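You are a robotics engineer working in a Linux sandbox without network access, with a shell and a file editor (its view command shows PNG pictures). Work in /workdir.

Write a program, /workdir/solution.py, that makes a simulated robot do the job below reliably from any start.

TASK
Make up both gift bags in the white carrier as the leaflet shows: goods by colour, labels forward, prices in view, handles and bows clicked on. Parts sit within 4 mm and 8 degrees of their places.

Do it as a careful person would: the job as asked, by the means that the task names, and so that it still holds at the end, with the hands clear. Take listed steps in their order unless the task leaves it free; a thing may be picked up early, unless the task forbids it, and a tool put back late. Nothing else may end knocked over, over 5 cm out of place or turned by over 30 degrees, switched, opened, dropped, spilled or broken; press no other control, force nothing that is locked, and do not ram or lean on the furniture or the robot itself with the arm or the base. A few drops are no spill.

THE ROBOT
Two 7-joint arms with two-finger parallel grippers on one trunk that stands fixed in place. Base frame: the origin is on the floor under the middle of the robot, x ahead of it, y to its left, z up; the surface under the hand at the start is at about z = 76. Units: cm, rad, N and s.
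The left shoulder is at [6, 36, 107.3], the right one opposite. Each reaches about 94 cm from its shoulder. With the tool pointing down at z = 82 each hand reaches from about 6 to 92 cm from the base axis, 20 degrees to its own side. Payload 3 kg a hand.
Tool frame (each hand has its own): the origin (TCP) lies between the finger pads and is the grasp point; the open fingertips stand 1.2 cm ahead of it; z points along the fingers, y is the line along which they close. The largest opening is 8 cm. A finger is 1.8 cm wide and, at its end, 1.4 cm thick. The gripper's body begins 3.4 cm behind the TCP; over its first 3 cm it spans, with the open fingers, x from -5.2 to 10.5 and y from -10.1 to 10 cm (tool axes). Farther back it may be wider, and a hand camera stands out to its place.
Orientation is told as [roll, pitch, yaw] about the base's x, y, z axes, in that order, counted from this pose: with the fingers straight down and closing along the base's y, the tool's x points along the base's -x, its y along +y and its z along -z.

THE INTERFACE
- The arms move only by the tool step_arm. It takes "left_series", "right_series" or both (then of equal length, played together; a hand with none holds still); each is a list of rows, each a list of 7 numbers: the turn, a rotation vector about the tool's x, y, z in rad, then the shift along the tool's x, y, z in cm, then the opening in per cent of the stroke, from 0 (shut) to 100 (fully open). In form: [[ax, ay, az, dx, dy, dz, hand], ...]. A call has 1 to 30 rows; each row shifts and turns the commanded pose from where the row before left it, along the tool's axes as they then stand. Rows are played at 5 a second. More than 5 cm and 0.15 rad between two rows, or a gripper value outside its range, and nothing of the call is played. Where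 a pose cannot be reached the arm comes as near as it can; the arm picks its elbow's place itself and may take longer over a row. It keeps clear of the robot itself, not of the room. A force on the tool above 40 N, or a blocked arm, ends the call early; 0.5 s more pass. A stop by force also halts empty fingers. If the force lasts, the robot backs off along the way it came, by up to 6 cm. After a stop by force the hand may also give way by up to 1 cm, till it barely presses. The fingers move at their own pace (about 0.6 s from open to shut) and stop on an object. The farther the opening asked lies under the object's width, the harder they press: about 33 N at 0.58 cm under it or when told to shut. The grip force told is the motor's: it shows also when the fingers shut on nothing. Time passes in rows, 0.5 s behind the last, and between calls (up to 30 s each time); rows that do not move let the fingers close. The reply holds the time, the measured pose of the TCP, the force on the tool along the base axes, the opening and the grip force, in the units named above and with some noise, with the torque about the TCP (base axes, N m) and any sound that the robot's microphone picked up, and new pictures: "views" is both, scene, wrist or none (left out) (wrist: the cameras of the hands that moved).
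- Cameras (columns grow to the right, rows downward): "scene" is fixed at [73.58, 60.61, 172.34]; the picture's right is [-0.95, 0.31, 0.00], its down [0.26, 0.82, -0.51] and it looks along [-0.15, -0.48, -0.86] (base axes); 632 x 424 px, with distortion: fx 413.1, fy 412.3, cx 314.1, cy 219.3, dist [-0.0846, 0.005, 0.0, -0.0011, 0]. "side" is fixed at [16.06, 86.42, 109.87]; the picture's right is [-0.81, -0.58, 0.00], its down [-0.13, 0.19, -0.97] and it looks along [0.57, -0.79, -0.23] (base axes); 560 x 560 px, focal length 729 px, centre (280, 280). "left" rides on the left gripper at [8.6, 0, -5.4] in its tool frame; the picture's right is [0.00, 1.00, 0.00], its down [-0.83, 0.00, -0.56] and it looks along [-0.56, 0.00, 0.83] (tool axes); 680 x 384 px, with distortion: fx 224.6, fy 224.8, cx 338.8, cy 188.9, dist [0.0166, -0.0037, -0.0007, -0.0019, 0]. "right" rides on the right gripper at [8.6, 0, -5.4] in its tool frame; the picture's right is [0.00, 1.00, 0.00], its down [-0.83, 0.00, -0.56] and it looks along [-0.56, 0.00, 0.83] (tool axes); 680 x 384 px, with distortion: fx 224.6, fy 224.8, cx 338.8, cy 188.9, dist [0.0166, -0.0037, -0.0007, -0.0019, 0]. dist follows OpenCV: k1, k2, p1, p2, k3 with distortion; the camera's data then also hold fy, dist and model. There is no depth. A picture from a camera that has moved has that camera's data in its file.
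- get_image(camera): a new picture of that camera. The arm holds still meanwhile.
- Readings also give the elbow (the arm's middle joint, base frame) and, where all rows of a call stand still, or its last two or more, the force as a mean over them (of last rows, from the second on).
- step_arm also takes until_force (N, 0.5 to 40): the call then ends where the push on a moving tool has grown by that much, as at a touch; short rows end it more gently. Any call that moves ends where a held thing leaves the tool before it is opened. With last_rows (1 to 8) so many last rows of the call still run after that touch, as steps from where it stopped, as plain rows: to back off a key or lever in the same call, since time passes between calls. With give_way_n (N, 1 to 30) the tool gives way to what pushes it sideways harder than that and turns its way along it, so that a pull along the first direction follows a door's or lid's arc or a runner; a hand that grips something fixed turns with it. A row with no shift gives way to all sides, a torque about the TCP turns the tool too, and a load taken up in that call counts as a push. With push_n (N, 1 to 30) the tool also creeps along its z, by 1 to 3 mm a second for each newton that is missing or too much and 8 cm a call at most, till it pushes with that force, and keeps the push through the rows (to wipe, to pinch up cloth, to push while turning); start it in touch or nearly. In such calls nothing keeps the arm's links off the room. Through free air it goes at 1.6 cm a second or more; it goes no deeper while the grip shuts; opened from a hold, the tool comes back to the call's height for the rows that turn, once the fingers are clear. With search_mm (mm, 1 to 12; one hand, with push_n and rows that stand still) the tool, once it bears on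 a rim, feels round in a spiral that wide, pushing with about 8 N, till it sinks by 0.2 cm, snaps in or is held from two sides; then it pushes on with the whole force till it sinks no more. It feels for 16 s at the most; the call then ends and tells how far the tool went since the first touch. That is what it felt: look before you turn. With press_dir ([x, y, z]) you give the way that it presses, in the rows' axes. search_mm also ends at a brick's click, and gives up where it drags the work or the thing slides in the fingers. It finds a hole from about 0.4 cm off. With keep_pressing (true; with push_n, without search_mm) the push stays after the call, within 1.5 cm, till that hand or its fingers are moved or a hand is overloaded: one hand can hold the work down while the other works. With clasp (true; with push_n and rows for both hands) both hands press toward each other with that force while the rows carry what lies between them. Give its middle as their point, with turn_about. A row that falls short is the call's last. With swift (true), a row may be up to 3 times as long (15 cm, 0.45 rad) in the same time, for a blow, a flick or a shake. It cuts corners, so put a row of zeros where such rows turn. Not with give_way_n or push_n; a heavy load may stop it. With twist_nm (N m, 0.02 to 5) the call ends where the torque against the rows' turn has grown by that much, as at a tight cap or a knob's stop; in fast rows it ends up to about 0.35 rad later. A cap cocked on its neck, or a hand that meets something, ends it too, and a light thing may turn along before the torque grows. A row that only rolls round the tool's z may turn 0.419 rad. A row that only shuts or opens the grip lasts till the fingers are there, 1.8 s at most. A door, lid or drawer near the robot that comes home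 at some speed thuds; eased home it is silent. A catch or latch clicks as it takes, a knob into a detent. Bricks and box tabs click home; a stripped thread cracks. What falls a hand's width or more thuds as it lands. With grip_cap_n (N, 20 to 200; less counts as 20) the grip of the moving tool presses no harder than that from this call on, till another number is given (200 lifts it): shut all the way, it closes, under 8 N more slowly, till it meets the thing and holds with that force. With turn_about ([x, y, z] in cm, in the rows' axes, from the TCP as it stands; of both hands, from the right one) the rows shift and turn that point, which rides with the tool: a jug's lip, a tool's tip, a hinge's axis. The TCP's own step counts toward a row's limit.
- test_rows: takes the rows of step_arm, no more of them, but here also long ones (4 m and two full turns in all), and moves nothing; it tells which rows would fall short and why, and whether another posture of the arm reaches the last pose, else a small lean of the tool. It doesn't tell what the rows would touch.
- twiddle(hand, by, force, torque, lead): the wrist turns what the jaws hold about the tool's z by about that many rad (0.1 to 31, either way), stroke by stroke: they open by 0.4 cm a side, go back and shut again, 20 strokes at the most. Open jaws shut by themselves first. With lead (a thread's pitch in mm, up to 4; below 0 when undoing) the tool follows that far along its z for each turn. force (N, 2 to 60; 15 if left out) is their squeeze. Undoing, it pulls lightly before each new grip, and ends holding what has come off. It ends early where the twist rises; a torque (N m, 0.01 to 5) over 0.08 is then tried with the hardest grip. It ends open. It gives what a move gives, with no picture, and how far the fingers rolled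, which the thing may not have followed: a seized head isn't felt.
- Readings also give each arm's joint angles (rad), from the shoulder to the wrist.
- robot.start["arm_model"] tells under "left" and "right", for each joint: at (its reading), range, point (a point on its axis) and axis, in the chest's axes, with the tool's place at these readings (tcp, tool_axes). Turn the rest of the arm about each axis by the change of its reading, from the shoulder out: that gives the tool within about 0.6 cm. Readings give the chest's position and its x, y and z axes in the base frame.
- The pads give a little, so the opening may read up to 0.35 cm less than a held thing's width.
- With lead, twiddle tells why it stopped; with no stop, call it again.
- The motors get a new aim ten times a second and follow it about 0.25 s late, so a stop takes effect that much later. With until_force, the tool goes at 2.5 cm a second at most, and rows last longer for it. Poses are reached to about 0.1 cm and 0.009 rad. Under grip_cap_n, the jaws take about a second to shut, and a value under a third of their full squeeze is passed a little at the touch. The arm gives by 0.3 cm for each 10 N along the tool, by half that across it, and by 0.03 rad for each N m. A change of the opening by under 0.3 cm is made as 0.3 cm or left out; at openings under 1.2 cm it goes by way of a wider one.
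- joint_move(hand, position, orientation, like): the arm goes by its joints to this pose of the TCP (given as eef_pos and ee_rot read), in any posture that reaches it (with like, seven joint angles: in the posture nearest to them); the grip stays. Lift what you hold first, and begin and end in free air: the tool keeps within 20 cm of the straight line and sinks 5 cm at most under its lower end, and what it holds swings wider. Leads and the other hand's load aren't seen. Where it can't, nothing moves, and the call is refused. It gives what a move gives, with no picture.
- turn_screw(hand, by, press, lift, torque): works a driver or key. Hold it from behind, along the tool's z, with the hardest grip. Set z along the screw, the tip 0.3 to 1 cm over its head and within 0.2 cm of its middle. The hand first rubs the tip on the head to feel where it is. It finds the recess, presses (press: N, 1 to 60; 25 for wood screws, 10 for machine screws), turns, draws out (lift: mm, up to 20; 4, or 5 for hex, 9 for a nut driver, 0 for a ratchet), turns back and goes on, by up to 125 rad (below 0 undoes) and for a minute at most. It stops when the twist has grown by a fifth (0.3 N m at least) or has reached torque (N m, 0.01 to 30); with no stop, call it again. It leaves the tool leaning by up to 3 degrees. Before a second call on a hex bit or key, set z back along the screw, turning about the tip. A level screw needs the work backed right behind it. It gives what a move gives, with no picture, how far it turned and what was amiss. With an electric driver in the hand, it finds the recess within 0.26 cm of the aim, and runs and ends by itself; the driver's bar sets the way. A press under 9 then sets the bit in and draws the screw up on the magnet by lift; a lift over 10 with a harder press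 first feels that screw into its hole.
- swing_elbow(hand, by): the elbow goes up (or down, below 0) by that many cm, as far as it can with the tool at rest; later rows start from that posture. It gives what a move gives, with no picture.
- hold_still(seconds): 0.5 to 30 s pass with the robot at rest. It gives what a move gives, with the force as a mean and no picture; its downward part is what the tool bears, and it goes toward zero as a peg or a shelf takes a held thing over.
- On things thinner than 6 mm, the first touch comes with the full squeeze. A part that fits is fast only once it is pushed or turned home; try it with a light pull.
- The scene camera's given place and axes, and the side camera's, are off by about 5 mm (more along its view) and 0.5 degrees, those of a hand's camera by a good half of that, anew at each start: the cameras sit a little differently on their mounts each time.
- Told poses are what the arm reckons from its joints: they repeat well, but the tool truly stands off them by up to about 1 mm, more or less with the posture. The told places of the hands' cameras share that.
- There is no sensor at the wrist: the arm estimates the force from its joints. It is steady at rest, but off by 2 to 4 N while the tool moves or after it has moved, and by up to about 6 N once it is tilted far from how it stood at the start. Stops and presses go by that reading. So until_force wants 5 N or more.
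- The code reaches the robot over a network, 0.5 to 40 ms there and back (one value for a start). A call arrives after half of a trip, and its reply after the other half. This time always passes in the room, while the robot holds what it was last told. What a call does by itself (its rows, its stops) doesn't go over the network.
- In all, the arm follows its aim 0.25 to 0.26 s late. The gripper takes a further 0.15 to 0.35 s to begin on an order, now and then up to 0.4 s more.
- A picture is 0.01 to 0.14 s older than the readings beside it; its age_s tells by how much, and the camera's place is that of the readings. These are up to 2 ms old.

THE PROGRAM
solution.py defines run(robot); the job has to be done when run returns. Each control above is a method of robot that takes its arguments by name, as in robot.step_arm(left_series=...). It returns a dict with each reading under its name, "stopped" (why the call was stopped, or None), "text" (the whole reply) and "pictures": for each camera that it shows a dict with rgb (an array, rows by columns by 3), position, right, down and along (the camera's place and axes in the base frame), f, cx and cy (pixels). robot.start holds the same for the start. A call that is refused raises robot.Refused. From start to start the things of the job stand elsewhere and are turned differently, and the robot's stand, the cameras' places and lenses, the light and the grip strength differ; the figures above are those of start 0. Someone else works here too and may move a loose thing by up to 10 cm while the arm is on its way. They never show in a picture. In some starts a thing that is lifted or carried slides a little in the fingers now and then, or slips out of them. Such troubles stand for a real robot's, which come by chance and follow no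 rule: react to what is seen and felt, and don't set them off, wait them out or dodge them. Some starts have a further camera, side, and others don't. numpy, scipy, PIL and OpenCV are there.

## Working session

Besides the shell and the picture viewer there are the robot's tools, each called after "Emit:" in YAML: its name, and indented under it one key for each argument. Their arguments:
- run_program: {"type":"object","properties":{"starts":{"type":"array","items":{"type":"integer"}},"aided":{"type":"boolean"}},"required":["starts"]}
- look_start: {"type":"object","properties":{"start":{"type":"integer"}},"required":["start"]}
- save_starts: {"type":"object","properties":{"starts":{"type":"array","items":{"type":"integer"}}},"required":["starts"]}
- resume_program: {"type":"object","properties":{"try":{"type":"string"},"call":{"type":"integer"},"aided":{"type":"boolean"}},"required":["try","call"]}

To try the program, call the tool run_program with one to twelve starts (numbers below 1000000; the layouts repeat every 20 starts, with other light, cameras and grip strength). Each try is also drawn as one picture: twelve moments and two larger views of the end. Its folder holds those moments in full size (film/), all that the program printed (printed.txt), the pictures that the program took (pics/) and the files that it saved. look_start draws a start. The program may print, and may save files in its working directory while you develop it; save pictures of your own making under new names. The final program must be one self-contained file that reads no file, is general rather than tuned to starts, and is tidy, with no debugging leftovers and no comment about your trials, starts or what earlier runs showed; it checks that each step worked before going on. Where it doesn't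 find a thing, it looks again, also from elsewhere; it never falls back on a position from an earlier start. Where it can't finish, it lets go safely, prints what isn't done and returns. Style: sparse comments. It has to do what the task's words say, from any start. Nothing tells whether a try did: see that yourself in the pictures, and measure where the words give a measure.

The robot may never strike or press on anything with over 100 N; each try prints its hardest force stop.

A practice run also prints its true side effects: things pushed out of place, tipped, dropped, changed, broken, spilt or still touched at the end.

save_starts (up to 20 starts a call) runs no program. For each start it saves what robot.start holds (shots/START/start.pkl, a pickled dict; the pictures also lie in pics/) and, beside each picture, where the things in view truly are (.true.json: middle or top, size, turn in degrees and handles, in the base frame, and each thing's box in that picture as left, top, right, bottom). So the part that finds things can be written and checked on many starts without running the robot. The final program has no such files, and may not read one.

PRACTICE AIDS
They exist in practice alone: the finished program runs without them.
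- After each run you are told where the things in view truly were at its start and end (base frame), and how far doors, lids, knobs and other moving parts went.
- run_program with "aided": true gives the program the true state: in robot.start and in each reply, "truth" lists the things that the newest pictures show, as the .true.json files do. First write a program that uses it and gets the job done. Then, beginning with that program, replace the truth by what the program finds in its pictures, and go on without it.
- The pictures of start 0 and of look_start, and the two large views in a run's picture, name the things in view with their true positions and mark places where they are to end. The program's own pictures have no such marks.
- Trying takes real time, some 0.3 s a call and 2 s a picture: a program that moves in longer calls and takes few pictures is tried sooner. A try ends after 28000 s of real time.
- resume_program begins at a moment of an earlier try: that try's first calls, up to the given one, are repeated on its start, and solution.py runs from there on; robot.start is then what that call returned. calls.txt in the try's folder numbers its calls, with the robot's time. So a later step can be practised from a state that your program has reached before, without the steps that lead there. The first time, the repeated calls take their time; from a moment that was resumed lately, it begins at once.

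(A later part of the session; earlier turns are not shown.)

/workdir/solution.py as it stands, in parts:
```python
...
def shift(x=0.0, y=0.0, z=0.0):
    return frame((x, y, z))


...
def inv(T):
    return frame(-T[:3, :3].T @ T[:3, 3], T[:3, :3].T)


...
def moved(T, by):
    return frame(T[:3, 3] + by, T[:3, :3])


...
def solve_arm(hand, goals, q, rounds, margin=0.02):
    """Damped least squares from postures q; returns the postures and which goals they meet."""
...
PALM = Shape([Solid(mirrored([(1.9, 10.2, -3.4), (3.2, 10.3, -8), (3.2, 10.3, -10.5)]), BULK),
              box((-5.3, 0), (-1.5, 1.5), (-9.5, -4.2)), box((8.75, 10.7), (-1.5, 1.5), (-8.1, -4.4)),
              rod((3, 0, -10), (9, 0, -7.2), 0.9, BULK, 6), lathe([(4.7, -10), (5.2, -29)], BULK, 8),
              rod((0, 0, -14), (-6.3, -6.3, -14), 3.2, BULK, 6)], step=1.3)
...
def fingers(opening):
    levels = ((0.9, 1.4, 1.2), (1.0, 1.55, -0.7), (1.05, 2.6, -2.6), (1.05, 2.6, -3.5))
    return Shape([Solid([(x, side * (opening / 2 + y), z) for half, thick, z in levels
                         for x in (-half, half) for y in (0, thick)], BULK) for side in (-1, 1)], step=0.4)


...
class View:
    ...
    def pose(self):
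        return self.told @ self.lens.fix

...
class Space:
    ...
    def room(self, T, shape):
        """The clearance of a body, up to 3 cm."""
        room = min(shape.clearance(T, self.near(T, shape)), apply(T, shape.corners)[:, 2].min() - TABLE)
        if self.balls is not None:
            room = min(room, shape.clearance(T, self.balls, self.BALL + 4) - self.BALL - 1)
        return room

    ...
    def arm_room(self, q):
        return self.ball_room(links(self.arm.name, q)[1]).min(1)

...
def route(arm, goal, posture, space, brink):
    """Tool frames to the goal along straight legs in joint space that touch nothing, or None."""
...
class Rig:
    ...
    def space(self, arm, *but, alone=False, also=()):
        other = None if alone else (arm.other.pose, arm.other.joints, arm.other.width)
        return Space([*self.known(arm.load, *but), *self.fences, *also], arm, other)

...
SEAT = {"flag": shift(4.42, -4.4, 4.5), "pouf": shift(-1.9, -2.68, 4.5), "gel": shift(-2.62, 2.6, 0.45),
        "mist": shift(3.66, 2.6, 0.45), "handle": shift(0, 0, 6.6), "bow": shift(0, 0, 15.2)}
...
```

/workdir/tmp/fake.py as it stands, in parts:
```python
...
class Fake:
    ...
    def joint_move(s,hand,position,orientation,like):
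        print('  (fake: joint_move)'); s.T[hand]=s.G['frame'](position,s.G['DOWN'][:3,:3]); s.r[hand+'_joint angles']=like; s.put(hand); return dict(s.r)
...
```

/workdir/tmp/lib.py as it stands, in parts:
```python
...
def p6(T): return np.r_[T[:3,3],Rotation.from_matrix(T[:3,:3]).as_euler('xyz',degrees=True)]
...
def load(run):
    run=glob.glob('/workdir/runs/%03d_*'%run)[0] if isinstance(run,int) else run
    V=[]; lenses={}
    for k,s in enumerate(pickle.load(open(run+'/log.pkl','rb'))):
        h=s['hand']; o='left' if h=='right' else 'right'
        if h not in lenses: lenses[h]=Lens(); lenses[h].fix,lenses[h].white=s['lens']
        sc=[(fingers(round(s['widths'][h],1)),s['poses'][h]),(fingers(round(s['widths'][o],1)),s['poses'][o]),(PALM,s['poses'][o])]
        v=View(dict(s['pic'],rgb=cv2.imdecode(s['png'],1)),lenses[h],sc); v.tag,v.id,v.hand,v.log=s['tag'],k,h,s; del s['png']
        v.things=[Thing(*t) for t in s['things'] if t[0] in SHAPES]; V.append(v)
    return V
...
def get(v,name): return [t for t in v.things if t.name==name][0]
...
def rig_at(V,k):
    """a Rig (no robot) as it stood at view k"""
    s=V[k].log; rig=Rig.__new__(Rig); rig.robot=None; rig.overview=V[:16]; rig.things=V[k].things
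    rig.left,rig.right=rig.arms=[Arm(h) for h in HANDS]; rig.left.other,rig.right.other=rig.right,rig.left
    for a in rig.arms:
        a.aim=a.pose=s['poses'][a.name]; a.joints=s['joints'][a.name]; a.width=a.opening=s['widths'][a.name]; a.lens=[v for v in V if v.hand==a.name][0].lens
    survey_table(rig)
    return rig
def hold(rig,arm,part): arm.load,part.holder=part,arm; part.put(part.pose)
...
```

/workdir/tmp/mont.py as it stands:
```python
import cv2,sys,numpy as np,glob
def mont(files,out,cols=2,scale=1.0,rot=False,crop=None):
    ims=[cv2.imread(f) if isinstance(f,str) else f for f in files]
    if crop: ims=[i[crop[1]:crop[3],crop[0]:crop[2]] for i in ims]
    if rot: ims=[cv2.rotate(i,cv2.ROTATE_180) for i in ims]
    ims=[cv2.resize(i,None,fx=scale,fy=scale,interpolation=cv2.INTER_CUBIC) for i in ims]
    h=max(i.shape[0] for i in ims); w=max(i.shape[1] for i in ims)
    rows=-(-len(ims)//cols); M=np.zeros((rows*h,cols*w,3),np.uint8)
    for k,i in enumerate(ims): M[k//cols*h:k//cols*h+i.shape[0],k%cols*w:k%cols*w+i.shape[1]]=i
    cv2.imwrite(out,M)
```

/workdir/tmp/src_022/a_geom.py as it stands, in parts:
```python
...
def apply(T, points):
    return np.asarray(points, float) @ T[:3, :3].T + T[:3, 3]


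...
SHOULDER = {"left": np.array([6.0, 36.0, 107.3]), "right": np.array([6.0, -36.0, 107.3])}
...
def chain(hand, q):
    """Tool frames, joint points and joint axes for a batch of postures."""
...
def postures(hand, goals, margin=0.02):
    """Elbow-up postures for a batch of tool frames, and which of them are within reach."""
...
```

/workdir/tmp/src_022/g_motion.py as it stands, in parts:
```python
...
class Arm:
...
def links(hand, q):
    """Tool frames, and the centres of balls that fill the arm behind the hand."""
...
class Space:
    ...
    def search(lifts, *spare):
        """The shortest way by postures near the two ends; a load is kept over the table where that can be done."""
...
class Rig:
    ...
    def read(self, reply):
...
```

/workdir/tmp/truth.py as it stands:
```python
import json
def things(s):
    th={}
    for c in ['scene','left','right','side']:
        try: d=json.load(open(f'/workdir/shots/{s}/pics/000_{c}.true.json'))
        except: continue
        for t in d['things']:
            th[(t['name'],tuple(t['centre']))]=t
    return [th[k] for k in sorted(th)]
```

```bash
cd /workdir && python tmp/tr.py 022 135 'PURPLE MIST' 'PURPLE HANDLE' | cut -c1-170 | head -70; sed -n 60,144p src/a_geom.py
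```

```text
PURPLE MIST INSTALL
checkpoint 238
 purple mist fetch right seat c1.2 w3.1 [0.00 0.00 16.90|180.0 15.0 -45.0]
    fit [62] purple mist s0.53 n155 d [0.14 -0.02 0.03|0.1 0.0 -0.1] err [-0.03 -0.24 -0.02] yaw 0.9 t0.3/0 
 purple mist seat
   !! seat Trouble no free way for the purple mist
 purple mist seat
   !! seat Trouble no free way for the purple mist
 purple mist seat
   !! seat Trouble no free way for the purple mist
 purple mist seat
   !! seat Trouble no free way for the purple mist
 purple mist seat
   !! seat Trouble no free way for the purple mist
 purple mist put_down
 purple mist rest
   !! rest Trouble no free way for the purple mist
  #251 525.5 r 10 {uf6} [66.19 -28.48 93.62] F [-1.5 1. -0.1] w 3.23 TOUCH r8
 = purple mist [38.91 -6.94 -0.60|0.3 0.1 -8.2] False real 923s
ORANGE MIST INSTALL
checkpoint 253
 orange mist fetch right seat c0.9 w3.1 [0.00 0.00 16.90|180.0 0.0 -45.0]
    fit [63] orange mist s0.54 n110 d [0.05 0.05 0.02|-0.3 0.5 0.1] err [-0.01 -0.09 -0.07] yaw -0.6 t1.1/0 
 orange mist seat
    fit [64, 65, 66] orange mist s0.66/0.66/0.66 n428 d [0.10 -0.06 0.14|0.5 -1.1 0.1] err [-0.08 -0.16 0.08] yaw -0.0 t1.1/1 
    fit [64, 65, 66] orange tote s0.57/0.56/0.57 n789 d [0.02 -0.05 -0.01|-0.0 0.1 0.2] err [-0.07 -0.06 0. ] yaw 0.4 t0.1/0 
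  #273 567.4 r 10 {uf6} [70.66 -6.33 94.22] F [0.6 0.2 -0.9] w 3.23 TOUCH r7
   height 0.10
 orange mist verify
    fit [67, 68] orange mist s0.66/0.64/0.66 n155 d [-0.07 -0.12 -0.00|-1.2 -0.3 0.7] err [-0.13 -0.17 0.09] yaw 0.1 t1.0/0 
    fit [67, 68] orange tote s0.59/0.58/0.59 n515 d [-0.08 -0.00 0.00|-0.1 0.1 -0.0] err [0.01 -0.07 0.01] yaw 0.4 t0.2/0 
 = orange mist [0.06 -0.34 0.10|-0.8 -0.6 0.7] True real 980s
PURPLE MIST INSTALL
checkpoint 277
 purple mist seek
    fit [77, 79, 76, 75, 81, 78, 87, 74] leaflet s0.98/0.98 n1162 d [0.01 0.01 -0.01|-0.0 0.0 0.0] 
    fit [80, 79, 87, 88, 76, 77, 78, 81] carrier s0.75/0.75 n4181 d [-0.06 -0.10 0.13|0.6 0.0 -0.1] err [-0.03 -0.02 0.02] yaw 0.4 t0.6/0 
    find purple mist True s0.63 [66.24 -28.32 76.69|0.0 0.0 -90.7] err [0.04 -0.12 -0.11] yaw 1.3 t0.0/0
    fit [70, 73, 85, 83, 69, 84, 86, 82] purple handle s0.76/0.77 n1595 d [-0.02 0.16 -0.02|0.3 -0.0 0.1] err [0.15 -0.1 -0.21] yaw 0.3 t0.3/0 
    fit [70, 73, 85, 83, 86, 84, 82, 69] orange handle s0.73/0.72 n1419 d [-0.01 0.15 -0.04|0.3 -0.2 0.1] err [0.11 -0.07 -0.21] yaw 0.2 t0.2/0 
    fit [71, 84, 86, 87, 69, 85, 88, 89] purple bow s0.71/0.69 n845 d [-0.02 0.03 0.04|-0.9 -0.4 -0.3] err [0.06 -0.06 -0.16] yaw 0.5 t83.0/80 
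    fit [71, 70, 73, 85, 88, 87, 84, 86] orange bow s0.66/0.66 n726 d [-0.10 -0.02 -0.05|0.4 -1.7 0.4] err [0.07 -0.05 -0.2 ] yaw 0.2 t83.2/82 
 purple mist fetch right seat c0.9 w3.1 [0.00 0.00 16.90|180.0 15.0 -45.0]
    fit [90] purple mist s0.53 n152 d [0.12 -0.03 0.05|0.1 0.1 -0.1] err [0.01 -0.24 -0.07] yaw 1.2 t0.1/0 
 purple mist seat
    fit [91, 92, 93] purple mist s0.68/0.65/0.68 n449 d [-0.03 -0.15 0.20|-0.3 0.6 1.7] err [-0.17 -0.18 0.14] yaw 2.5 t0.8/0 
    fit [91, 92, 93] purple tote s0.62/0.65/0.62 n810 d [0.09 0.22 -0.13|-0.6 -0.1 0.4] err [-0.02 -0.1 -0.01] yaw 0.5 t0.1/0 
  #344 709.8 r 10 {uf6} [68.52 11.09 94.21] F [2.1 0.9 -0.5] w 3.23 TOUCH r8
   height 0.16
 purple mist verify
    fit [94, 95] purple mist s0.73/0.73/0.73 n229 d [0.06 -0.08 -0.04|-1.2 0.4 -0.1] err [-0.24 -0.09 0.11] yaw 2.0 t1.1/0 
    fit [94, 95] purple tote s0.60/0.58/0.60 n513 d [-0.02 0.02 -0.00|-0.0 0.1 -0.1] err [-0.01 -0.09 -0.01] yaw 0.4 t0.1/0 
 = purple mist [0.03 -0.26 0.13|-1.0 0.3 -0.4] True real 1145s
def rotvec(R):
    return Rotation.from_matrix(R[..., :3, :3]).as_rotvec()


def apart(A, B):
    """Distance (cm) and angle (degrees) between two frames."""
    return np.linalg.norm(A[:3, 3] - B[:3, 3]), np.degrees(np.linalg.norm(rotvec(inv(A) @ B)))


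def unit(v):
    v = np.asarray(v, float)
    return v / np.maximum(np.linalg.norm(v, axis=-1, keepdims=True), 1e-9)


def heading(v):
    return np.degrees(np.arctan2(v[1], v[0]))


def upright(x, y, z, yaw):
    return shift(x, y, z) @ turn(EZ, yaw)


DOWN = turn(EY, 180)


# ---------------------------------------------------------------- arm kinematics

SHOULDER = {"left": np.array([6.0, 36.0, 107.3]), "right": np.array([6.0, -36.0, 107.3])}
JOINT_SIGN = {"left": np.array([-1.0, 1, -1, 1, -1, 1, -1]), "right": np.ones(7)}
JOINT_LOW = np.array([-2.862, -1.728, -2.862, 0.47, -2.862, -0.576, -3.648])
JOINT_HIGH = np.array([2.862, 1.728, 2.862, 3.037, 2.862, 3.124, 2.077])
LINKS = np.array([[0, 0, 0], [0, 0, 0], [8.25, 0, 31.6], [-8.25, 0, 38.4], [0, 0, 0], [-8.8, 0, 20.7], [0, 0, 0]])
LEVER = 30.0


def chain(hand, q):
    """Tool frames, joint points and joint axes for a batch of postures."""
    n = len(q)
    R, p = np.tile(np.eye(3), (n, 1, 1)), np.tile(SHOULDER[hand], (n, 1))
    points, axes = np.empty((n, 7, 3)), np.empty((n, 7, 3))
    a = q * JOINT_SIGN[hand]
    cos, sin = np.cos(a)[..., None], np.sin(a)[..., None]
    for j in range(7):
        k, u, v = (1, 2, 0) if j % 2 else (2, 0, 1)
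        points[:, j], axes[:, j] = p, R[:, :, k] * JOINT_SIGN[hand][j]
        R[:, :, u], R[:, :, v] = (cos[:, j] * R[:, :, u] + sin[:, j] * R[:, :, v],
                                  cos[:, j] * R[:, :, v] - sin[:, j] * R[:, :, u])
        p = p + R @ LINKS[j]
    T = np.tile(np.eye(4), (n, 1, 1))
    T[:, :3, :3], T[:, :3, 3] = R, p
    return T, points, axes


def solve_arm(hand, goals, q, rounds, margin=0.02):
    """Damped least squares from postures q; returns the postures and which goals they meet."""
    q = np.array(q, float)
    low, high = JOINT_LOW + margin, JOINT_HIGH - margin
    for i in range(rounds + 1):
        T, points, axes = chain(hand, q)
        error = np.hstack([(goals[:, :3, 3] - T[:, :3, 3]) / LEVER,
                           rotvec(goals[:, :3, :3] @ T[:, :3, :3].transpose(0, 2, 1))])
        size = np.linalg.norm(error, axis=1)
        if i == rounds or (i > 1 and size.max() < 1e-3):
            break
        J = np.concatenate([np.cross(axes, T[:, None, :3, 3] - points) / LEVER, axes], 2).transpose(0, 2, 1)
        wish = (np.clip(low + 0.4 - q, 0, None) - np.clip(q - high + 0.4, 0, None)) * 0.3
        wish[:, 2] -= 0.05 * q[:, 2]
        wish *= i < rounds - 3
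        back = J.transpose(0, 2, 1) @ np.linalg.inv(J @ J.transpose(0, 2, 1) + 2e-3 * np.eye(6))
        step = wish + (back @ (error - (J @ wish[..., None])[..., 0])[..., None])[..., 0]
        q = np.clip(q + step / np.maximum(1, np.abs(step).max(1, keepdims=True) / 0.4), low, high)
    return q, size < 4e-3


def postures(hand, goals, margin=0.02):
    """Elbow-up postures for a batch of tool frames, and which of them are within reach."""
    goals = np.asarray(goals)
    side = JOINT_SIGN[hand][0]
    offset = goals[:, :3, 3] - 20.7 * goals[:, :3, 2] - SHOULDER[hand]
    q = np.tile([0.0, 0.35, 0.0, 1.7, 0.0, 1.1, 0.0], (len(goals), 1))
    q[:, 0] = np.arctan2(offset[:, 1], offset[:, 0]) * side
    change = Rotation.from_matrix(chain(hand, q)[0][:, :3, :3].transpose(0, 2, 1) @ goals[:, :3, :3]).as_quat()
    roll = 2 * np.arctan2(change[:, 2], change[:, 3]) * side
    q[:, 6] = np.clip((roll + 0.785 + np.pi) % (2 * np.pi) - np.pi - 0.785, JOINT_LOW[6], JOINT_HIGH[6])
    return solve_arm(hand, goals, q, 40, margin)
```

```bash
cd /workdir && cat > tmp/t10.py <<'EOF'
exec(open('/workdir/tmp/lib.py').read())
V=load('/workdir/runs/022_start139')
for v in V[-8:]: print(v.id,v.hand,v.tag,v.log['joints']['right'],v.log['joints']['left'],p6(v.log['poses']['right']))
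print(postures('right',[Arm('right').home])[0])
V=load('/workdir/runs/022_start135'); rig=rig_at(V,62); part=get(V[62],'purple mist'); arm=rig.right
S=pickle.load(open('/workdir/runs/022_start135/states.pkl','rb'))
for t in rig.things: print(t.name,p6(t.pose))
print(arm.joints,p6(arm.pose))
EOF
python tmp/t10.py; sed -n '/^PURPLE MIST INSTALL/,/^ORANGE MIST/p' runs/022_start135/trace.txt | head -24 | cut -c1-150; grep -h "joint_move" runs/02[12]_*/trace.txt | wc -l
```

```text
24 right purple mist rest [ 0.52  0.65  0.26  1.18 -0.17  1.72 -3.16] [ 0.85  0.77  0.11  1.79 -1.28  1.54 -0.56] [ 56.78   4.74 104.19 179.89  21.89  45.13]
25 left purple mist rest [ 0.52  0.65  0.26  1.18 -0.17  1.72 -3.16] [ 0.92  0.83  0.15  1.71 -1.22  1.62 -0.54] [ 56.77   4.73 104.19 179.89  21.89  45.13]
26 right purple mist rest [ 0.52  0.65  0.26  1.18 -0.17  1.72 -3.16] [ 0.92  0.83  0.15  1.71 -1.22  1.62 -0.54] [ 56.77   4.73 104.19 179.89  21.89  45.13]
27 left purple mist seek [-0.09 -0.66 -0.12  2.55 -0.08  1.25 -0.15] [ 1.07  1.07  0.2   1.16 -1.01  1.9  -0.65] [  40.07  -43.98  112.1  -179.89   -0.11  179.89]
28 right purple mist seek [ 0.41  0.63  0.2   1.27 -0.09  1.31 -2.54] [ 2.18  1.3  -1.3   1.53  0.12  1.67 -1.26] [ 66.7    2.03 102.79 179.83   3.9   -0.21]
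29 right purple mist seek [ 1.03  0.23 -0.14  1.88 -0.04  1.04  1.69] [ 2.18  1.3  -1.3   1.53  0.12  1.67 -1.26] [  44.99   10.95  102.81 -179.77    3.72  135.19]
30 right purple mist seek [ 0.27  0.73  0.13  1.2   0.18  1.45 -2.29] [ 2.17  1.3  -1.3   1.53  0.12  1.67 -1.26] [ 70.04  -7.2   98.44 179.71  19.88 -30.11]
31 right purple mist seek [ 1.04  0.13 -0.15  2.03 -0.06  0.98  1.44] [ 2.17  1.3  -1.3   1.53  0.12  1.67 -1.26] [  42.97    8.34  102.8  -179.83    3.78  150.49]
[[-0.23 -0.66 -0.    2.56 -0.    1.24 -0.23]]
leaflet [ 78.14  24.84  75.99  -0.06  -0.01 -90.01]
carrier [ 66.47   5.64  75.88   0.     0.   -82.52]
flag [ 61.59   9.47  81.55   3.57   0.08 -83.05]
flag [ 63.94  -8.02  81.57   2.5   -0.11 -82.61]
purple tote [ 65.29  14.33  76.94   0.     0.   -82.82]
orange tote [ 67.67  -3.03  76.97   0.     0.   -82.75]
purple gel [ 68.07  17.57  77.37   1.96   1.37 -82.89]
orange gel [ 69.51  -0.31  77.37  -1.89  -0.98 -81.87]
purple pouf [ 62.74  16.07  81.45   2.15   1.13 -82.63]
orange pouf [ 64.99  -1.73  81.45   1.5   -1.86 -82.23]
purple mist [ 66.24 -28.39  76.75   0.21   0.07 -90.91]
orange mist [ 59.16 -29.35  76.71   0.12   0.56 -87.78]
purple handle [ 75.99 -27.82  76.61  -0.02  -0.08 -91.85]
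orange handle [ 81.45 -27.97  76.63  -0.09   0.08 -91.87]
purple bow [ 51.23 -18.21  77.54  83.92   1.    77.94]
orange bow [  67.76  -19.67   77.6   -83.67    0.81 -164.53]
tray [ 64.25  38.73  75.92   0.11  -0.2  -88.83]
board [ 69.04 -27.58  75.82  -0.21   0.2  -91.79]
[-0.46  0.17  0.55  2.16  0.14  0.64 -0.81] [  65.2   -29.51   99.33  179.77   15.41 -135.6 ]
PURPLE MIST INSTALL
checkpoint 238
 purple mist fetch right seat c1.2 w3.1 [0.00 0.00 16.90|180.0 15.0 -45.0]
  #239 500.8 l 15  [ 39.92  43.92 112.09] F [ 0.6  0.9 -0.5] w 7.95 
  #240 505.3 r 20  [ 65.2  -29.51  99.33] F [1.6 1.4 0.2] w 5.35 
  #241 view 62 r
    fit [62] purple mist s0.53 n155 d [0.14 -0.02 0.03|0.1 0.0 -0.1] err [-0.03 -0.24 -0.02] yaw 0.9 tilt 0.3/0 
  #242 506.6 r 3  [ 65.28 -29.36  97.98] F [-0.3 -1.5  0.4] w 5.35 
  #243 508.5 r 7 {'until_force': 7} [ 65.84 -28.84  95.17] F [2.5 0.5 0.8] w 5.35 
  #244 510.5 r 7 {'until_force': 6} [ 66.12 -28.54  93.62] F [-1.  -2.3 -1.1] w 5.35 
  #245 512.3 r 2  [ 66.11 -28.54  93.61] F [-1.1 -2.3 -1.1] w 3.23 
  #246 513.6 r 4  [ 66.16 -28.48  96.1 ] F [ 1.  -1.3 -0.9] w 3.23 
 purple mist seat
   !! seat Trouble no free way for the purple mist
  #247 515.4 r 3  [ 66.16 -28.48  96.12] F [ 0.9 -1.4 -0.9] w 3.23 
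 purple mist seat
   !! seat Trouble no free way for the purple mist
  #248 517.2 r 3  [ 66.16 -28.48  96.12] F [ 1.  -1.4 -1. ] w 3.23 
 purple mist seat
   !! seat Trouble no free way for the purple mist
  #249 519.0 r 3  [ 66.16 -28.48  96.12] F [ 1.  -1.4 -1. ] w 3.23 
 purple mist seat
   !! seat Trouble no free way for the purple mist
  #250 520.8 r 3  [ 66.16 -28.48  96.12] F [ 0.9 -1.3 -0.9] w 3.23 
64
```

```bash
cd /workdir && cat > tmp/t10.py <<'EOF'
exec(open('/workdir/tmp/lib.py').read())
V=load('/workdir/runs/022_start135'); rig=rig_at(V,62); part=get(V[62],'purple mist'); arm=rig.right; host=get(V[62],'purple tote')
T=arm.pose@shift(0,0,6); arm.aim=arm.pose=T; arm.width=3.23; arm.opening=0; hold(rig,arm,part)
arm.aim=arm.pose=moved(T,(0,0,2.5)); part.pose=arm.pose@arm.grip; arm.joints=solve_arm('right',arm.pose[None],arm.joints[None],3)[0][0]
goal=moved(host.pose@SEAT['mist'],(0,0,12))@inv(arm.grip)
q,ok=postures('right',[goal],0.08); print(q,ok,arm.joints)
sp=rig.space(arm); load_=(part.shape,arm.grip)
print(route(arm,goal,q[0],sp,rig.brink) is not None)
for h in (0,2,4,6,9,12,14,16,19,24):
    F=moved(arm.aim,(0,0,h)); qq,ok=solve_arm('right',F[None],arm.joints[None],15)
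    print(h,ok,qq,'palm %.2f fing %.2f load %.2f sag %.2f arm %.2f'%(sp.room(F,PALM),sp.room(F,fingers(3.2)),sp.room(F@arm.grip,part.shape),sp.room(shift(0,0,-3)@F@arm.grip,part.shape),sp.arm_room(qq)[0]))
for h in (0,2,4,6,9,12,14):
    F=moved(goal,(0,0,h)); qq,ok=solve_arm('right',F[None],q,15)
    print(h,ok,qq,'palm %.2f fing %.2f load %.2f sag %.2f arm %.2f'%(sp.room(F,PALM),sp.room(F,fingers(3.2)),sp.room(F@arm.grip,part.shape),sp.room(shift(0,0,-3)@F@arm.grip,part.shape),sp.arm_room(qq)[0]))
EOF
python tmp/t10.py
cat > tmp/r1.py <<'EOF'
import numpy as np
def run(robot):
    s = robot.start
    for h in ("left", "right"): print(h, s[h + "_eef_pos"], s[h + "_ee_rot"], s[h + "_joint angles"], s[h + "_elbow"])
    q = np.array(s["right_joint angles"]); easy = np.array([-0.23, -0.66, 0, 2.56, 0, 1.24, -0.23])
    for name, k in (("same", dict(position=[40, -44, 112], like=easy.tolist())), ("half", dict(position=[40, -44, 112], like=((easy + q) / 2).tolist())),
                    ("nolike", dict(position=[40, -44, 112])), ("other", dict(position=[42, -40, 118], like=easy.tolist()))):
        try:
            r = robot.joint_move(hand="right", orientation=[0, 0, 0], **k); print(name, r["right_joint angles"], r["stopped"], r["time"])
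        except robot.Refused as e: print(name, e)
EOF
cp tmp/r1.py solution.py; sed -n 95,119p runs/022_start139/trace.txt | cut -c1-150
```

```text
[[ 0.61  0.64  0.02  1.24  0.08  1.01 -0.32]] [ True] [-0.43  0.27  0.54  2.14  0.07  0.57 -0.75]
True
0 [ True] [[-0.41  0.26  0.52  2.14  0.08  0.57 -0.76]] palm 2.37 fing 3.00 load 0.18 sag -0.39 arm 30.71
2 [ True] [[-0.42  0.23  0.53  2.13  0.1   0.61 -0.76]] palm 3.00 fing 3.00 load 1.78 sag -0.03 arm 32.72
4 [ True] [[-0.42  0.19  0.54  2.11  0.12  0.66 -0.77]] palm 3.00 fing 3.00 load 2.65 sag 0.78 arm 34.72
6 [ True] [[-0.44  0.16  0.54  2.09  0.13  0.71 -0.77]] palm 3.00 fing 3.00 load 2.66 sag 2.65 arm 36.72
9 [ True] [[-0.44  0.12  0.54  2.06  0.16  0.78 -0.78]] palm 3.00 fing 3.00 load 2.67 sag 2.66 arm 39.72
12 [ True] [[-0.46  0.09  0.56  2.02  0.17  0.85 -0.78]] palm 3.00 fing 3.00 load 2.68 sag 2.67 arm 42.72
14 [ True] [[-0.47  0.07  0.57  1.99  0.17  0.9  -0.78]] palm 3.00 fing 3.00 load 3.00 sag 2.68 arm 44.72
16 [ True] [[-0.49  0.05  0.58  1.95  0.18  0.95 -0.77]] palm 3.00 fing 3.00 load 3.00 sag 2.69 arm 46.72
19 [ True] [[-0.51  0.03  0.59  1.89  0.18  1.02 -0.77]] palm 3.00 fing 3.00 load 3.00 sag 3.00 arm 49.56
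24 [ True] [[-0.51  0.02  0.59  1.78  0.18  1.15 -0.75]] palm 3.00 fing 3.00 load 3.00 sag 3.00 arm 49.88
0 [ True] [[ 0.61  0.64  0.02  1.24  0.08  1.01 -0.32]] palm 3.00 fing 3.00 load 0.80 sag 0.24 arm 21.13
2 [ True] [[ 0.62  0.63  0.02  1.2   0.08  1.06 -0.32]] palm 3.00 fing 3.00 load 1.33 sag 0.80 arm 20.76
4 [ True] [[ 0.62  0.63  0.02  1.16  0.08  1.1  -0.31]] palm 3.00 fing 3.00 load 2.11 sag 1.09 arm 20.49
6 [ True] [[ 0.62  0.63  0.02  1.1   0.07  1.16 -0.31]] palm 3.00 fing 3.00 load 2.11 sag 1.83 arm 20.33
9 [ True] [[ 0.62  0.65  0.02  1.    0.07  1.24 -0.3 ]] palm 3.00 fing 3.00 load 3.00 sag 2.11 arm 20.30
12 [ True] [[ 0.62  0.68  0.02  0.86  0.07  1.35 -0.29]] palm 3.00 fing 3.00 load 3.00 sag 3.00 arm 20.54
14 [ True] [[ 0.62  0.74  0.02  0.71  0.07  1.44 -0.29]] palm 3.00 fing 3.00 load 3.00 sag 3.00 arm 20.84
   !! rest Astray the purple mist is not where it was
 purple mist seek
  #68 169.2 r 30  [ 43.   -41.94 113.22] F [-0.8 -0.6 -2.2] w 8.02 
  #69 170.3 r 3  [ 40.06 -43.98 112.08] F [1.5 0.5 1.2] w 8.02 
  #70 172.5 l 7  [ 44.52 -14.26  85.4 ] F [1.9 1.8 0.5] w 7.98 
  #71 view 27 l
  #72 176.3 l 30  [ 34.26 -13.11  96.5 ] F [ 1.6 -0.3 -0.6] w 7.98 left hand out of reach, approached as far as the arm can: row 5 (row 5: the arm wou
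  #73 192.0 l 30  [ 34.27 -13.14  96.46] F [ 2.1 -0.4  0.1] w 7.98 left hand out of reach, approached as far as the arm can: row 1 (row 1: the arm wou
  #74 192.8 l 30  [ 34.27 -13.14  96.46] F [ 2.3 -0.3  0.3] w 7.98 left hand out of reach, approached as far as the arm can: row 1 (row 1: the arm wou
  #75 199.3 r 29  [ 66.7    2.03 102.79] F [-0.7 -0.8  0.9] w 8.02 
  #76 view 28 r
  #77 205.9 r 30  [ 46.68  10.84 102.83] F [ 0.4 -0.5  0.7] w 8.02 
  #78 207.4 r 5  [ 44.99  10.95 102.81] F [ 1.7 -1.2 -1.8] w 8.02 
  #79 view 29 r
  #80 214.1 r 30  [70.04 -7.2  98.44] F [-1.3 -0.2 -1.7] w 8.02 
  #81 214.8 r 1  [70.04 -7.2  98.44] F [-1.3 -0.2 -1.5] w 8.02 
  #82 view 30 r
  #83 221.2 r 29  [ 42.97   8.34 102.8 ] F [ 1.3  0.2 -1.3] w 8.02 
  #84 view 31 r
    fit [27, 28, 29, 30, 31] purple mist s0.57/0.59 n659 d [-0.09 0.27 0.13|0.3 -0.2 0.9] err [-0.12  0.01  0.13] yaw -101.1 tilt 0.3/0 
 = purple mist None False real 535s
ORANGE TOTE INSTALL
checkpoint 84
 orange tote fetch left seat c0.6 w0.3 [0.00 5.20 7.20|180.0 0.0 180.0]
  #85 225.7 r 16  [ 40.06 -43.97 112.13] F [0.2 0.8 0.1] w 8.02 
```

Emit:
resume_program:
  try: "022_start139"
  call: 85
  aided: true

```text
start 139: the program ran to its end; ended at 228 s after 4 calls; force stops 0; side effects: none; picture: runs/023_start139/film.png
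truly, at the start (base frame, cm): white bag carrier middle [69.0, 9.0, 77.2], turned -90.0 degrees; purple gift tote middle [72.4, 47.7, 81.5], turned -90.0 degrees; violet shower gel middle [56.8, -32.9, 85.3], turned -90.0 degrees; violet body mist middle [80.7, 0.7, 78.3], turned 3.0 degrees; purple rose pouf middle [56.1, 32.7, 81.4], turned -90.0 degrees; price flag middle [70.7, 32.0, 81.5], turned -90.0 degrees; orange gift tote middle [57.3, 49.1, 81.5], turned 70.0 degrees; citrus shower gel middle [67.1, -33.2, 85.3], turned -10.0 degrees; citrus body mist middle [66.8, -25.6, 86.5], turned -123.0 degrees; orange rose pouf middle [63.7, 32.7, 81.4], turned -90.0 degrees; price flag middle [76.2, 32.0, 81.5], turned -90.0 degrees; purple tote handle middle [74.8, -23.5, 85.0], turned -90.0 degrees; purple clip bow middle [57.7, -10.5, 78.2], turned 172.0 degrees; orange tote handle middle [80.3, -23.5, 85.0], turned -90.0 degrees; orange clip bow middle [65.0, -15.3, 80.9], turned -90.0 degrees; bottle board middle [67.8, -23.5, 78.4], turned -90.0 degrees
truly, at the end (base frame, cm): white bag carrier middle [69.0, 9.0, 77.2], turned -90.0 degrees; purple gift tote middle [72.4, 47.7, 81.5], turned -90.0 degrees; violet shower gel middle [56.8, -32.9, 85.3], turned -90.0 degrees; violet body mist middle [54.1, 1.7, 85.7], turned -108.0 degrees; purple rose pouf middle [56.1, 32.7, 81.4], turned -90.0 degrees; price flag middle [70.7, 32.0, 81.5], turned -90.0 degrees; orange gift tote middle [57.3, 49.1, 81.5], turned 70.0 degrees; citrus shower gel middle [67.1, -33.2, 85.3], turned -10.0 degrees; citrus body mist middle [66.8, -25.6, 86.5], turned -123.0 degrees; orange rose pouf middle [63.7, 32.7, 81.4], turned -90.0 degrees; price flag middle [76.2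, 32.0, 81.5], turned -90.0 degrees; purple tote handle middle [74.8, -23.5, 85.0], turned -90.0 degrees; purple clip bow middle [57.7, -10.5, 78.2], turned 172.0 degrees; orange tote handle middle [80.3, -23.5, 85.0], turned -90.0 degrees; orange clip bow middle [65.0, -15.3, 80.9], turned -90.0 degrees; empty gift bag back handle middle [66.5, -59.8, 100.7], turned -88.0 degrees
left [34.26, -13.16, 96.43] [-0.014, 1.199, -2.098] [2.175, 1.297, -1.297, 1.527, 0.119, 1.669, -1.264] [-5.09, 5.99, 113.71]
right [40.08, -43.96, 112.12] [0.0, 0.004, 0.003] [0.497, -0.805, -0.585, 2.532, -0.421, 1.347, 0.164] [-7.69, -48.59, 134.21]
same it found no way there; nothing moved
half [0.15, -0.7, -0.318, 2.557, -0.215, 1.262, -0.033] None 226.9
nolike [0.152, -0.7, -0.318, 2.557, -0.216, 1.262, -0.033] None 227.7
other it found no way there; nothing moved
```

```bash
cd /workdir && grep -h "out of reach" runs/022_start139/trace.txt | cut -c1-420; echo; grep -c "out of reach" runs/01[89]_*/trace.txt runs/02[012]_*/trace.txt | grep -v ":0"; grep -h "out of reach" runs/01[89]_*/trace.txt runs/02[012]_*/trace.txt | sed 's/ F \[.*\] w / /' | cut -c1-260 | head -30
```

```text
  #72 176.3 l 30  [ 34.26 -13.11  96.5 ] F [ 1.6 -0.3 -0.6] w 7.98 left hand out of reach, approached as far as the arm can: row 5 (row 5: the arm would meet the other arm; short by 1.2 cm and 0.0 rad)
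  #73 192.0 l 30  [ 34.27 -13.14  96.46] F [ 2.1 -0.4  0.1] w 7.98 left hand out of reach, approached as far as the arm can: row 1 (row 1: the arm would meet the other arm; short by 1.8 cm and 0.0 rad)
  #74 192.8 l 30  [ 34.27 -13.14  96.46] F [ 2.3 -0.3  0.3] w 7.98 left hand out of reach, approached as far as the arm can: row 1 (row 1: the arm would meet the other arm; short by 1.8 cm and 0.0 rad)
  #107 230.9 l 30  [ 31.23 -13.36  97.97] F [1.  1.5 0.5] w 7.98 left hand out of reach, approached as far as the arm can: row 2 (row 2: the arm would meet the robot's body; short by 2.2 cm and 0.0 rad)

runs/019_start81/trace.txt:5
runs/019_start91/trace.txt:2
runs/019_start97/trace.txt:1
runs/020_start106/trace.txt:2
runs/020_start114/trace.txt:4
runs/020_start115/trace.txt:25
runs/020_start118/trace.txt:2
runs/021_start122/trace.txt:9
runs/021_start123/trace.txt:1
runs/022_start137/trace.txt:1
runs/022_start138/trace.txt:2
runs/022_start139/trace.txt:4
runs/022_start151/trace.txt:1
  #657 1534.7 l 15  [ 39.32  -8.32 107.6 ] 7.98 left hand out of reach, approached as far as the arm can: row 1 (row 1: the arm would meet the other arm; short by 0.3 cm and 0.017 rad)
  #664 1554.2 l 15  [ 39.15  -8.   108.14] 7.98 left hand out of reach, approached as far as the arm can: row 2 (row 2: the arm would meet the other arm; short by 2.6 cm and 0.122 rad)
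  #671 1573.7 l 15  [ 39.03  -7.96 108.5 ] 7.98 left hand out of reach, approached as far as the arm can: row 2 (row 2: the arm would meet the other arm; short by 2.4 cm and 0.122 rad)
  #679 1594.7 l 16  [ 39.03  -7.94 107.74] 7.98 left hand out of reach, approached as far as the arm can: row 2 (row 2: the arm would meet the other arm; short by 0.6 cm and 0.035 rad)
  #686 1614.3 l 15  [ 39.23  -8.05 108.35] 7.98 left hand out of reach, approached as far as the arm can: row 2 (row 2: the arm would meet the other arm; short by 2.5 cm and 0.122 rad)
  #80 197.7 r 6 {'until_force': 6} [89.61 -6.01 79.43] 5.89 right hand out of reach, approached as far as the arm can: row 6 (row 6: the arm is stretched; short by 0.3 cm and 0.0 rad) / stopped in row 6 (right hand): the force on the tool changed by as much as
  #108 266.2 r 6 {'until_force': 6} [89.68 -5.94 79.44] 5.89 right hand out of reach, approached as far as the arm can: row 6 (row 6: the arm is stretched; short by 0.4 cm and 0.0 rad) / stopped in row 6 (right hand): the force on the tool changed by as much a
  #407 829.1 l 7  [ 74.21   2.52 107.58] 5.43 left hand out of reach, approached as far as the arm can: row 4 (row 4: the arm is stretched; short by 0.4 cm and 0.0 rad)
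  #978 2299.5 r 30  [ 35.93  13.23 104.16] 8.01 right hand out of reach, approached as far as the arm can: row 23 (row 23: the arm would meet the other arm; short by 1.3 cm and 0.052 rad) / stops so far: 1, the hardest at 40 N
  #981 2303.8 r 30  [ 37.42  12.11 105.25] 8.01 right hand out of reach, approached as far as the arm can: row 6 (row 6: the arm would meet the other arm; short by 0.8 cm and 0.0 rad) / stops so far: 1, the hardest at 40 N
  #528 1084.5 l 30  [ 26.82  -5.15 114.57] 7.98 left hand out of reach, approached as far as the arm can: row 28 (row 28: the arm would meet the other arm; short by 0.9 cm and 0.0 rad)
  #533 1102.8 l 18  [ 26.66  -5.09 114.85] 7.98 left hand out of reach, approached as far as the arm can: row 8 (row 8: the arm would meet the other arm; short by 1.1 cm and 0.0 rad)
  #534 1103.5 l 10  [ 26.69  -5.08 114.8 ] 7.98 left hand out of reach, approached as far as the arm can: row 1 (row 1: the arm would meet the other arm; short by 2.0 cm and 0.017 rad)
  #535 1104.3 l 10  [ 26.79  -5.16 114.82] 7.98 left hand out of reach, approached as far as the arm can: row 1 (row 1: the arm would meet the other arm; short by 1.8 cm and 0.035 rad)
  #670 1438.7 r 24  [ 26.44  12.24 106.91] 7.97 right hand out of reach, approached as far as the arm can: row 9 (row 9: the arm would meet the other arm; short by 2.3 cm and 0.0 rad)
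  #671 1439.5 r 13  [ 26.45  12.23 106.91] 7.97 right hand out of reach, approached as far as the arm can: row 1 (row 1: the arm would meet the other arm; short by 1.8 cm and 0.052 rad)
  #672 1440.5 r 18  [ 25.82  12.41 107.18] 7.97 right hand out of reach, approached as far as the arm can: row 1 (row 1: the arm would meet the other arm; short by 0.8 cm and 0.0 rad)
  #673 1441.2 r 12  [ 25.83  12.39 107.09] 7.97 right hand out of reach, approached as far as the arm can: row 1 (row 1: the arm would meet the other arm; short by 1.8 cm and 0.035 rad)
  #674 1442.0 r 13  [ 25.84  12.39 107.1 ] 7.97 right hand out of reach, approached as far as the arm can: row 1 (row 1: the arm would meet the other arm; short by 1.8 cm and 0.052 rad)
  #675 1443.0 r 18  [ 25.84  12.39 107.1 ] 7.97 right hand out of reach, approached as far as the arm can: row 1 (row 1: the arm would meet the other arm; short by 1.5 cm and 0.0 rad)
  #676 1443.8 r 12  [ 25.84  12.39 107.1 ] 7.97 right hand out of reach, approached as far as the arm can: row 1 (row 1: the arm would meet the other arm; short by 1.8 cm and 0.035 rad)
  #677 1444.5 r 13  [ 25.84  12.39 107.1 ] 7.97 right hand out of reach, approached as far as the arm can: row 1 (row 1: the arm would meet the other arm; short by 1.8 cm and 0.052 rad)
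  #678 1445.5 r 18  [ 25.84  12.39 107.1 ] 7.97 right hand out of reach, approached as far as the arm can: row 1 (row 1: the arm would meet the other arm; short by 1.5 cm and 0.0 rad)
  #679 1446.3 r 12  [ 25.84  12.39 107.1 ] 7.97 right hand out of reach, approached as far as the arm can: row 1 (row 1: the arm would meet the other arm; short by 1.8 cm and 0.035 rad)
  #680 1447.0 r 13  [ 25.84  12.39 107.1 ] 7.97 right hand out of reach, approached as far as the arm can: row 1 (row 1: the arm would meet the other arm; short by 1.8 cm and 0.052 rad)
  #681 1448.3 r 30  [ 23.43  12.55 108.38] 7.97 right hand out of reach, approached as far as the arm can: row 2 (row 2: the arm would meet the other arm; short by 2.8 cm and 0.0 rad)
  #1246 2984.3 r 30  [ 32.33  14.58 100.34] 8.0 right hand out of reach, approached as far as the arm can: row 21 (row 21: the arm would meet the other arm; short by 0.6 cm and 0.052 rad)
  #1247 2985.3 r 26  [ 32.17  14.65 100.3 ] 8.0 right hand out of reach, approached as far as the arm can: row 1 (row 1: the arm would meet the other arm; short by 0.9 cm and 0.0 rad)
  #1248 2986.1 r 12  [ 32.19  14.65 100.29] 8.0 right hand out of reach, approached as far as the arm can: row 1 (row 1: the arm would meet the other arm; short by 1.8 cm and 0.035 rad)
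  #1249 2987.0 r 12  [ 32.19  14.65 100.29] 8.0 right hand out of reach, approached as far as the arm can: row 1 (row 1: the arm would meet the other arm; short by 1.9 cm and 0.035 rad)
```

```bash
cd /workdir && cat > tmp/t11.py <<'EOF'
exec(open('/workdir/tmp/lib.py').read())
import re
def rep(name,h,q,qo):
    o='left' if h=='right' else 'right'
    T,B=links(h,np.array(q)[None]); B=B[0]; To,P,A=chain(o,np.array(qo)[None]); P=P[0]
    col=np.array([SHOULDER[o]-(0,0,z) for z in range(0,33,3)]); up=np.array([P[0]+t*(P[3]-P[0]) for t in np.linspace(0,1,9)]); fo=links(o,np.array(qo)[None])[1][0]
    hand=apply(T[0],PALM.skin)
    d=lambda X,Y: np.linalg.norm(X[:,None]-Y,axis=2).min()
    print(name,h,'balls: col %.1f up %.1f fore %.1f | hand: col %.1f up %.1f fore %.1f'%(d(B,col),d(B,up),d(B,fo),d(hand,col),d(hand,up),d(hand,fo)),'wrist',B[1],'elbow',B[-2])
rep('139','left',[2.175,1.297,-1.297,1.527,0.119,1.669,-1.264],[-0.09,-0.66,-0.12,2.55,-0.08,1.25,-0.15])
for d in sorted(glob.glob('/workdir/runs/019_*')+glob.glob('/workdir/runs/02[012]_*')):
    L=open(d+'/trace.txt').read().split('\n'); hits=[i for i,l in enumerate(L) if 'would meet' in l]
    if not hits: continue
    log=pickle.load(open(d+'/log.pkl','rb')); done=set()
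    for i in hits:
        m=re.match(r'\s+#\d+ \S+ (\w) \d+.*?\[(.*?)\]',L[i]); h={'l':'left','r':'right'}[m[1]]; pos=np.array(m[2].split(),float)
        for k,s in enumerate(log):
            if np.linalg.norm(s['poses'][h][:3,3]-pos)<0.5 and (h,tuple(pos.round(-1))) not in done:
                done.add((h,tuple(pos.round(-1)))); rep(d[-12:]+' '+re.search('would meet the (\w+)',L[i])[1],h,s['joints'][h],s['joints']['left' if h=='right' else 'right'])
EOF
python tmp/t11.py; grep -h -B3 "out of reach" runs/021_start122/trace.txt runs/022_start13[78]/trace.txt runs/022_start151/trace.txt| sed 's/ F \[.*\] w / /; s/out of reach, approached as far as the arm can//' | cut -c1-170 | head -50
```

```text
139 left balls: col 13.8 up 15.1 fore 25.6 | hand: col 10.6 up 10.8 fore 22.4 wrist [ 18.01 -24.98 106.49] elbow [ -5.09   5.95 113.7 ]
022_start139 other left balls: col 13.8 up 9.2 fore 18.1 | hand: col 10.6 up 6.7 fore 18.3 wrist [ 17.99 -24.98 106.49] elbow [ -5.12   5.96 113.65]
    fit clip ['0.56', '0.57', '0.58'] d [-0.08 0.19 -0.09|-0.2 -0.2 0.1] err [ 0.01  0.12 -0.02] yaw -3.9 tilt 7.8/7
  #569 1223.7 r 3  [ 78.92  -5.5  107.99] 3.22 
  #570 1224.8 r 2 {'until_force': 6} [ 78.78  -5.4  107.82] 3.22 
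  #571 1225.7 r 4 {'until_force': 6} [ 78.74  -5.46 107.61] 3.22 right hand : row 2 (row 2: the arm is stretched; short by 0.4 cm and 0.017 rad)
   height 3.40
  #572 1227.0 r 3  [ 78.54  -5.55 108.28] 3.22 
  #573 1227.7 r 3 {'until_force': 6} [ 78.54  -5.54 108.29] 3.22 right hand : row 1 (row 1: the arm is stretched; short by 0.4 cm and 0.0 rad)
  #574 1228.7 r 5 {'until_force': 6} [ 78.46  -5.54 108.03] 3.22 right hand : row 2 (row 2: the arm is stretched; short by 0.5 cm and 0.0 rad)
   height 3.82
  #575 1230.0 r 3  [ 78.35  -5.59 108.79] 3.22 
  #576 1230.7 r 3 {'until_force': 6} [ 78.34  -5.58 108.79] 3.22 right hand : row 1 (row 1: the arm is stretched; short by 0.3 cm and 0.0 rad)
  #577 1232.0 r 6 {'until_force': 6} [ 78.48  -5.59 107.61] 3.22 right hand : row 4 (row 4: the arm is stretched; short by 0.5 cm and 0.0 rad)
  #578 1233.8 r 8 {'until_force': 6} [ 78.57  -5.43 106.38] 3.22 right hand : row 6 (row 6: the arm is stretched; short by 0.3 cm and 0.0 rad)
   height 2.17
  #579 1235.0 r 3  [ 78.4   -5.47 107.06] 3.22 
  #580 1235.8 r 3 {'until_force': 6} [ 78.39  -5.47 107.05] 3.22 right hand : row 1 (row 1: the arm is stretched; short by 0.3 cm and 0.017 rad)
  #581 1236.7 r 3 {'until_force': 6} [ 78.27  -5.49 106.83] 3.22 right hand : row 2 (row 2: the arm is stretched; short by 0.3 cm and 0.035 rad)
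--
  #592 1251.7 r 10 {'until_force': 6} [ 78.91  -5.32 104.14] 3.2 heard: snap / stopped in row 7 (right hand): the force on the tool changed by as much as was asked; the c
   height -0.07
  #593 1253.0 r 2  [ 78.93  -5.32 104.23] 5.41 
  #594 1254.7 r 7  [ 79.37  -7.55 108.01] 5.41 right hand : row 6 (row 6: the arm is stretched; short by 1.0 cm and 0.0 rad)
--
  #152 353.1 r 30  [ 44.71 -43.33  99.57] 7.99 
  #153 358.6 r 25  [ 55.04 -17.03  88.29] 7.99 
  #154 view 52 r
  #155 363.0 r 30  [ 41.38 -25.33 106.87] 7.99 right hand : row 15 (row 15: the arm would meet the robot's body; short by 2.1 cm and 0.017 rad)
--
  #47 111.4 r 18  [ 77.56 -29.74  97.04] 8.01 
  #48 view 18 r
  #49 118.2 r 30  [ 45.4  -25.45 101.01] 8.01 
  #50 119.7 r 7  [ 54.53 -25.29  90.53] 8.01 right hand : row 4 (row 4: joint 6 at its end (1 is at the shoulder); short by 0.9 cm and 0.0 rad)
  #51 121.8 r 12  [ 52.38 -27.91  91.7 ] 8.01 right hand : row 8 (row 8: joint 6 at its end (1 is at the shoulder); short by 0.8 cm and 0.052 rad)
--
FLAG INSTALL
checkpoint 206
 flag fetch left seat c4.9 w4.2 [0.00 0.00 8.20|180.0 15.0 -90.0]
  #207 463.4 r 30  [ 32.1   -9.97 111.65] 8.01 right hand : row 13 (row 13: the arm would meet the robot's body; short by 1.2 cm and 0.07 rad)/workdir/tmp/t11.py:19: SyntaxWarning: invalid escape sequence '\w'
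  done.add((h,tuple(pos.round(-1)))); rep(d[-12:]+' '+re.search('would meet the (\w+)',L[i])[1],h,s['joints'][h],s['joints']['left' if h=='right' else 'right'])
```

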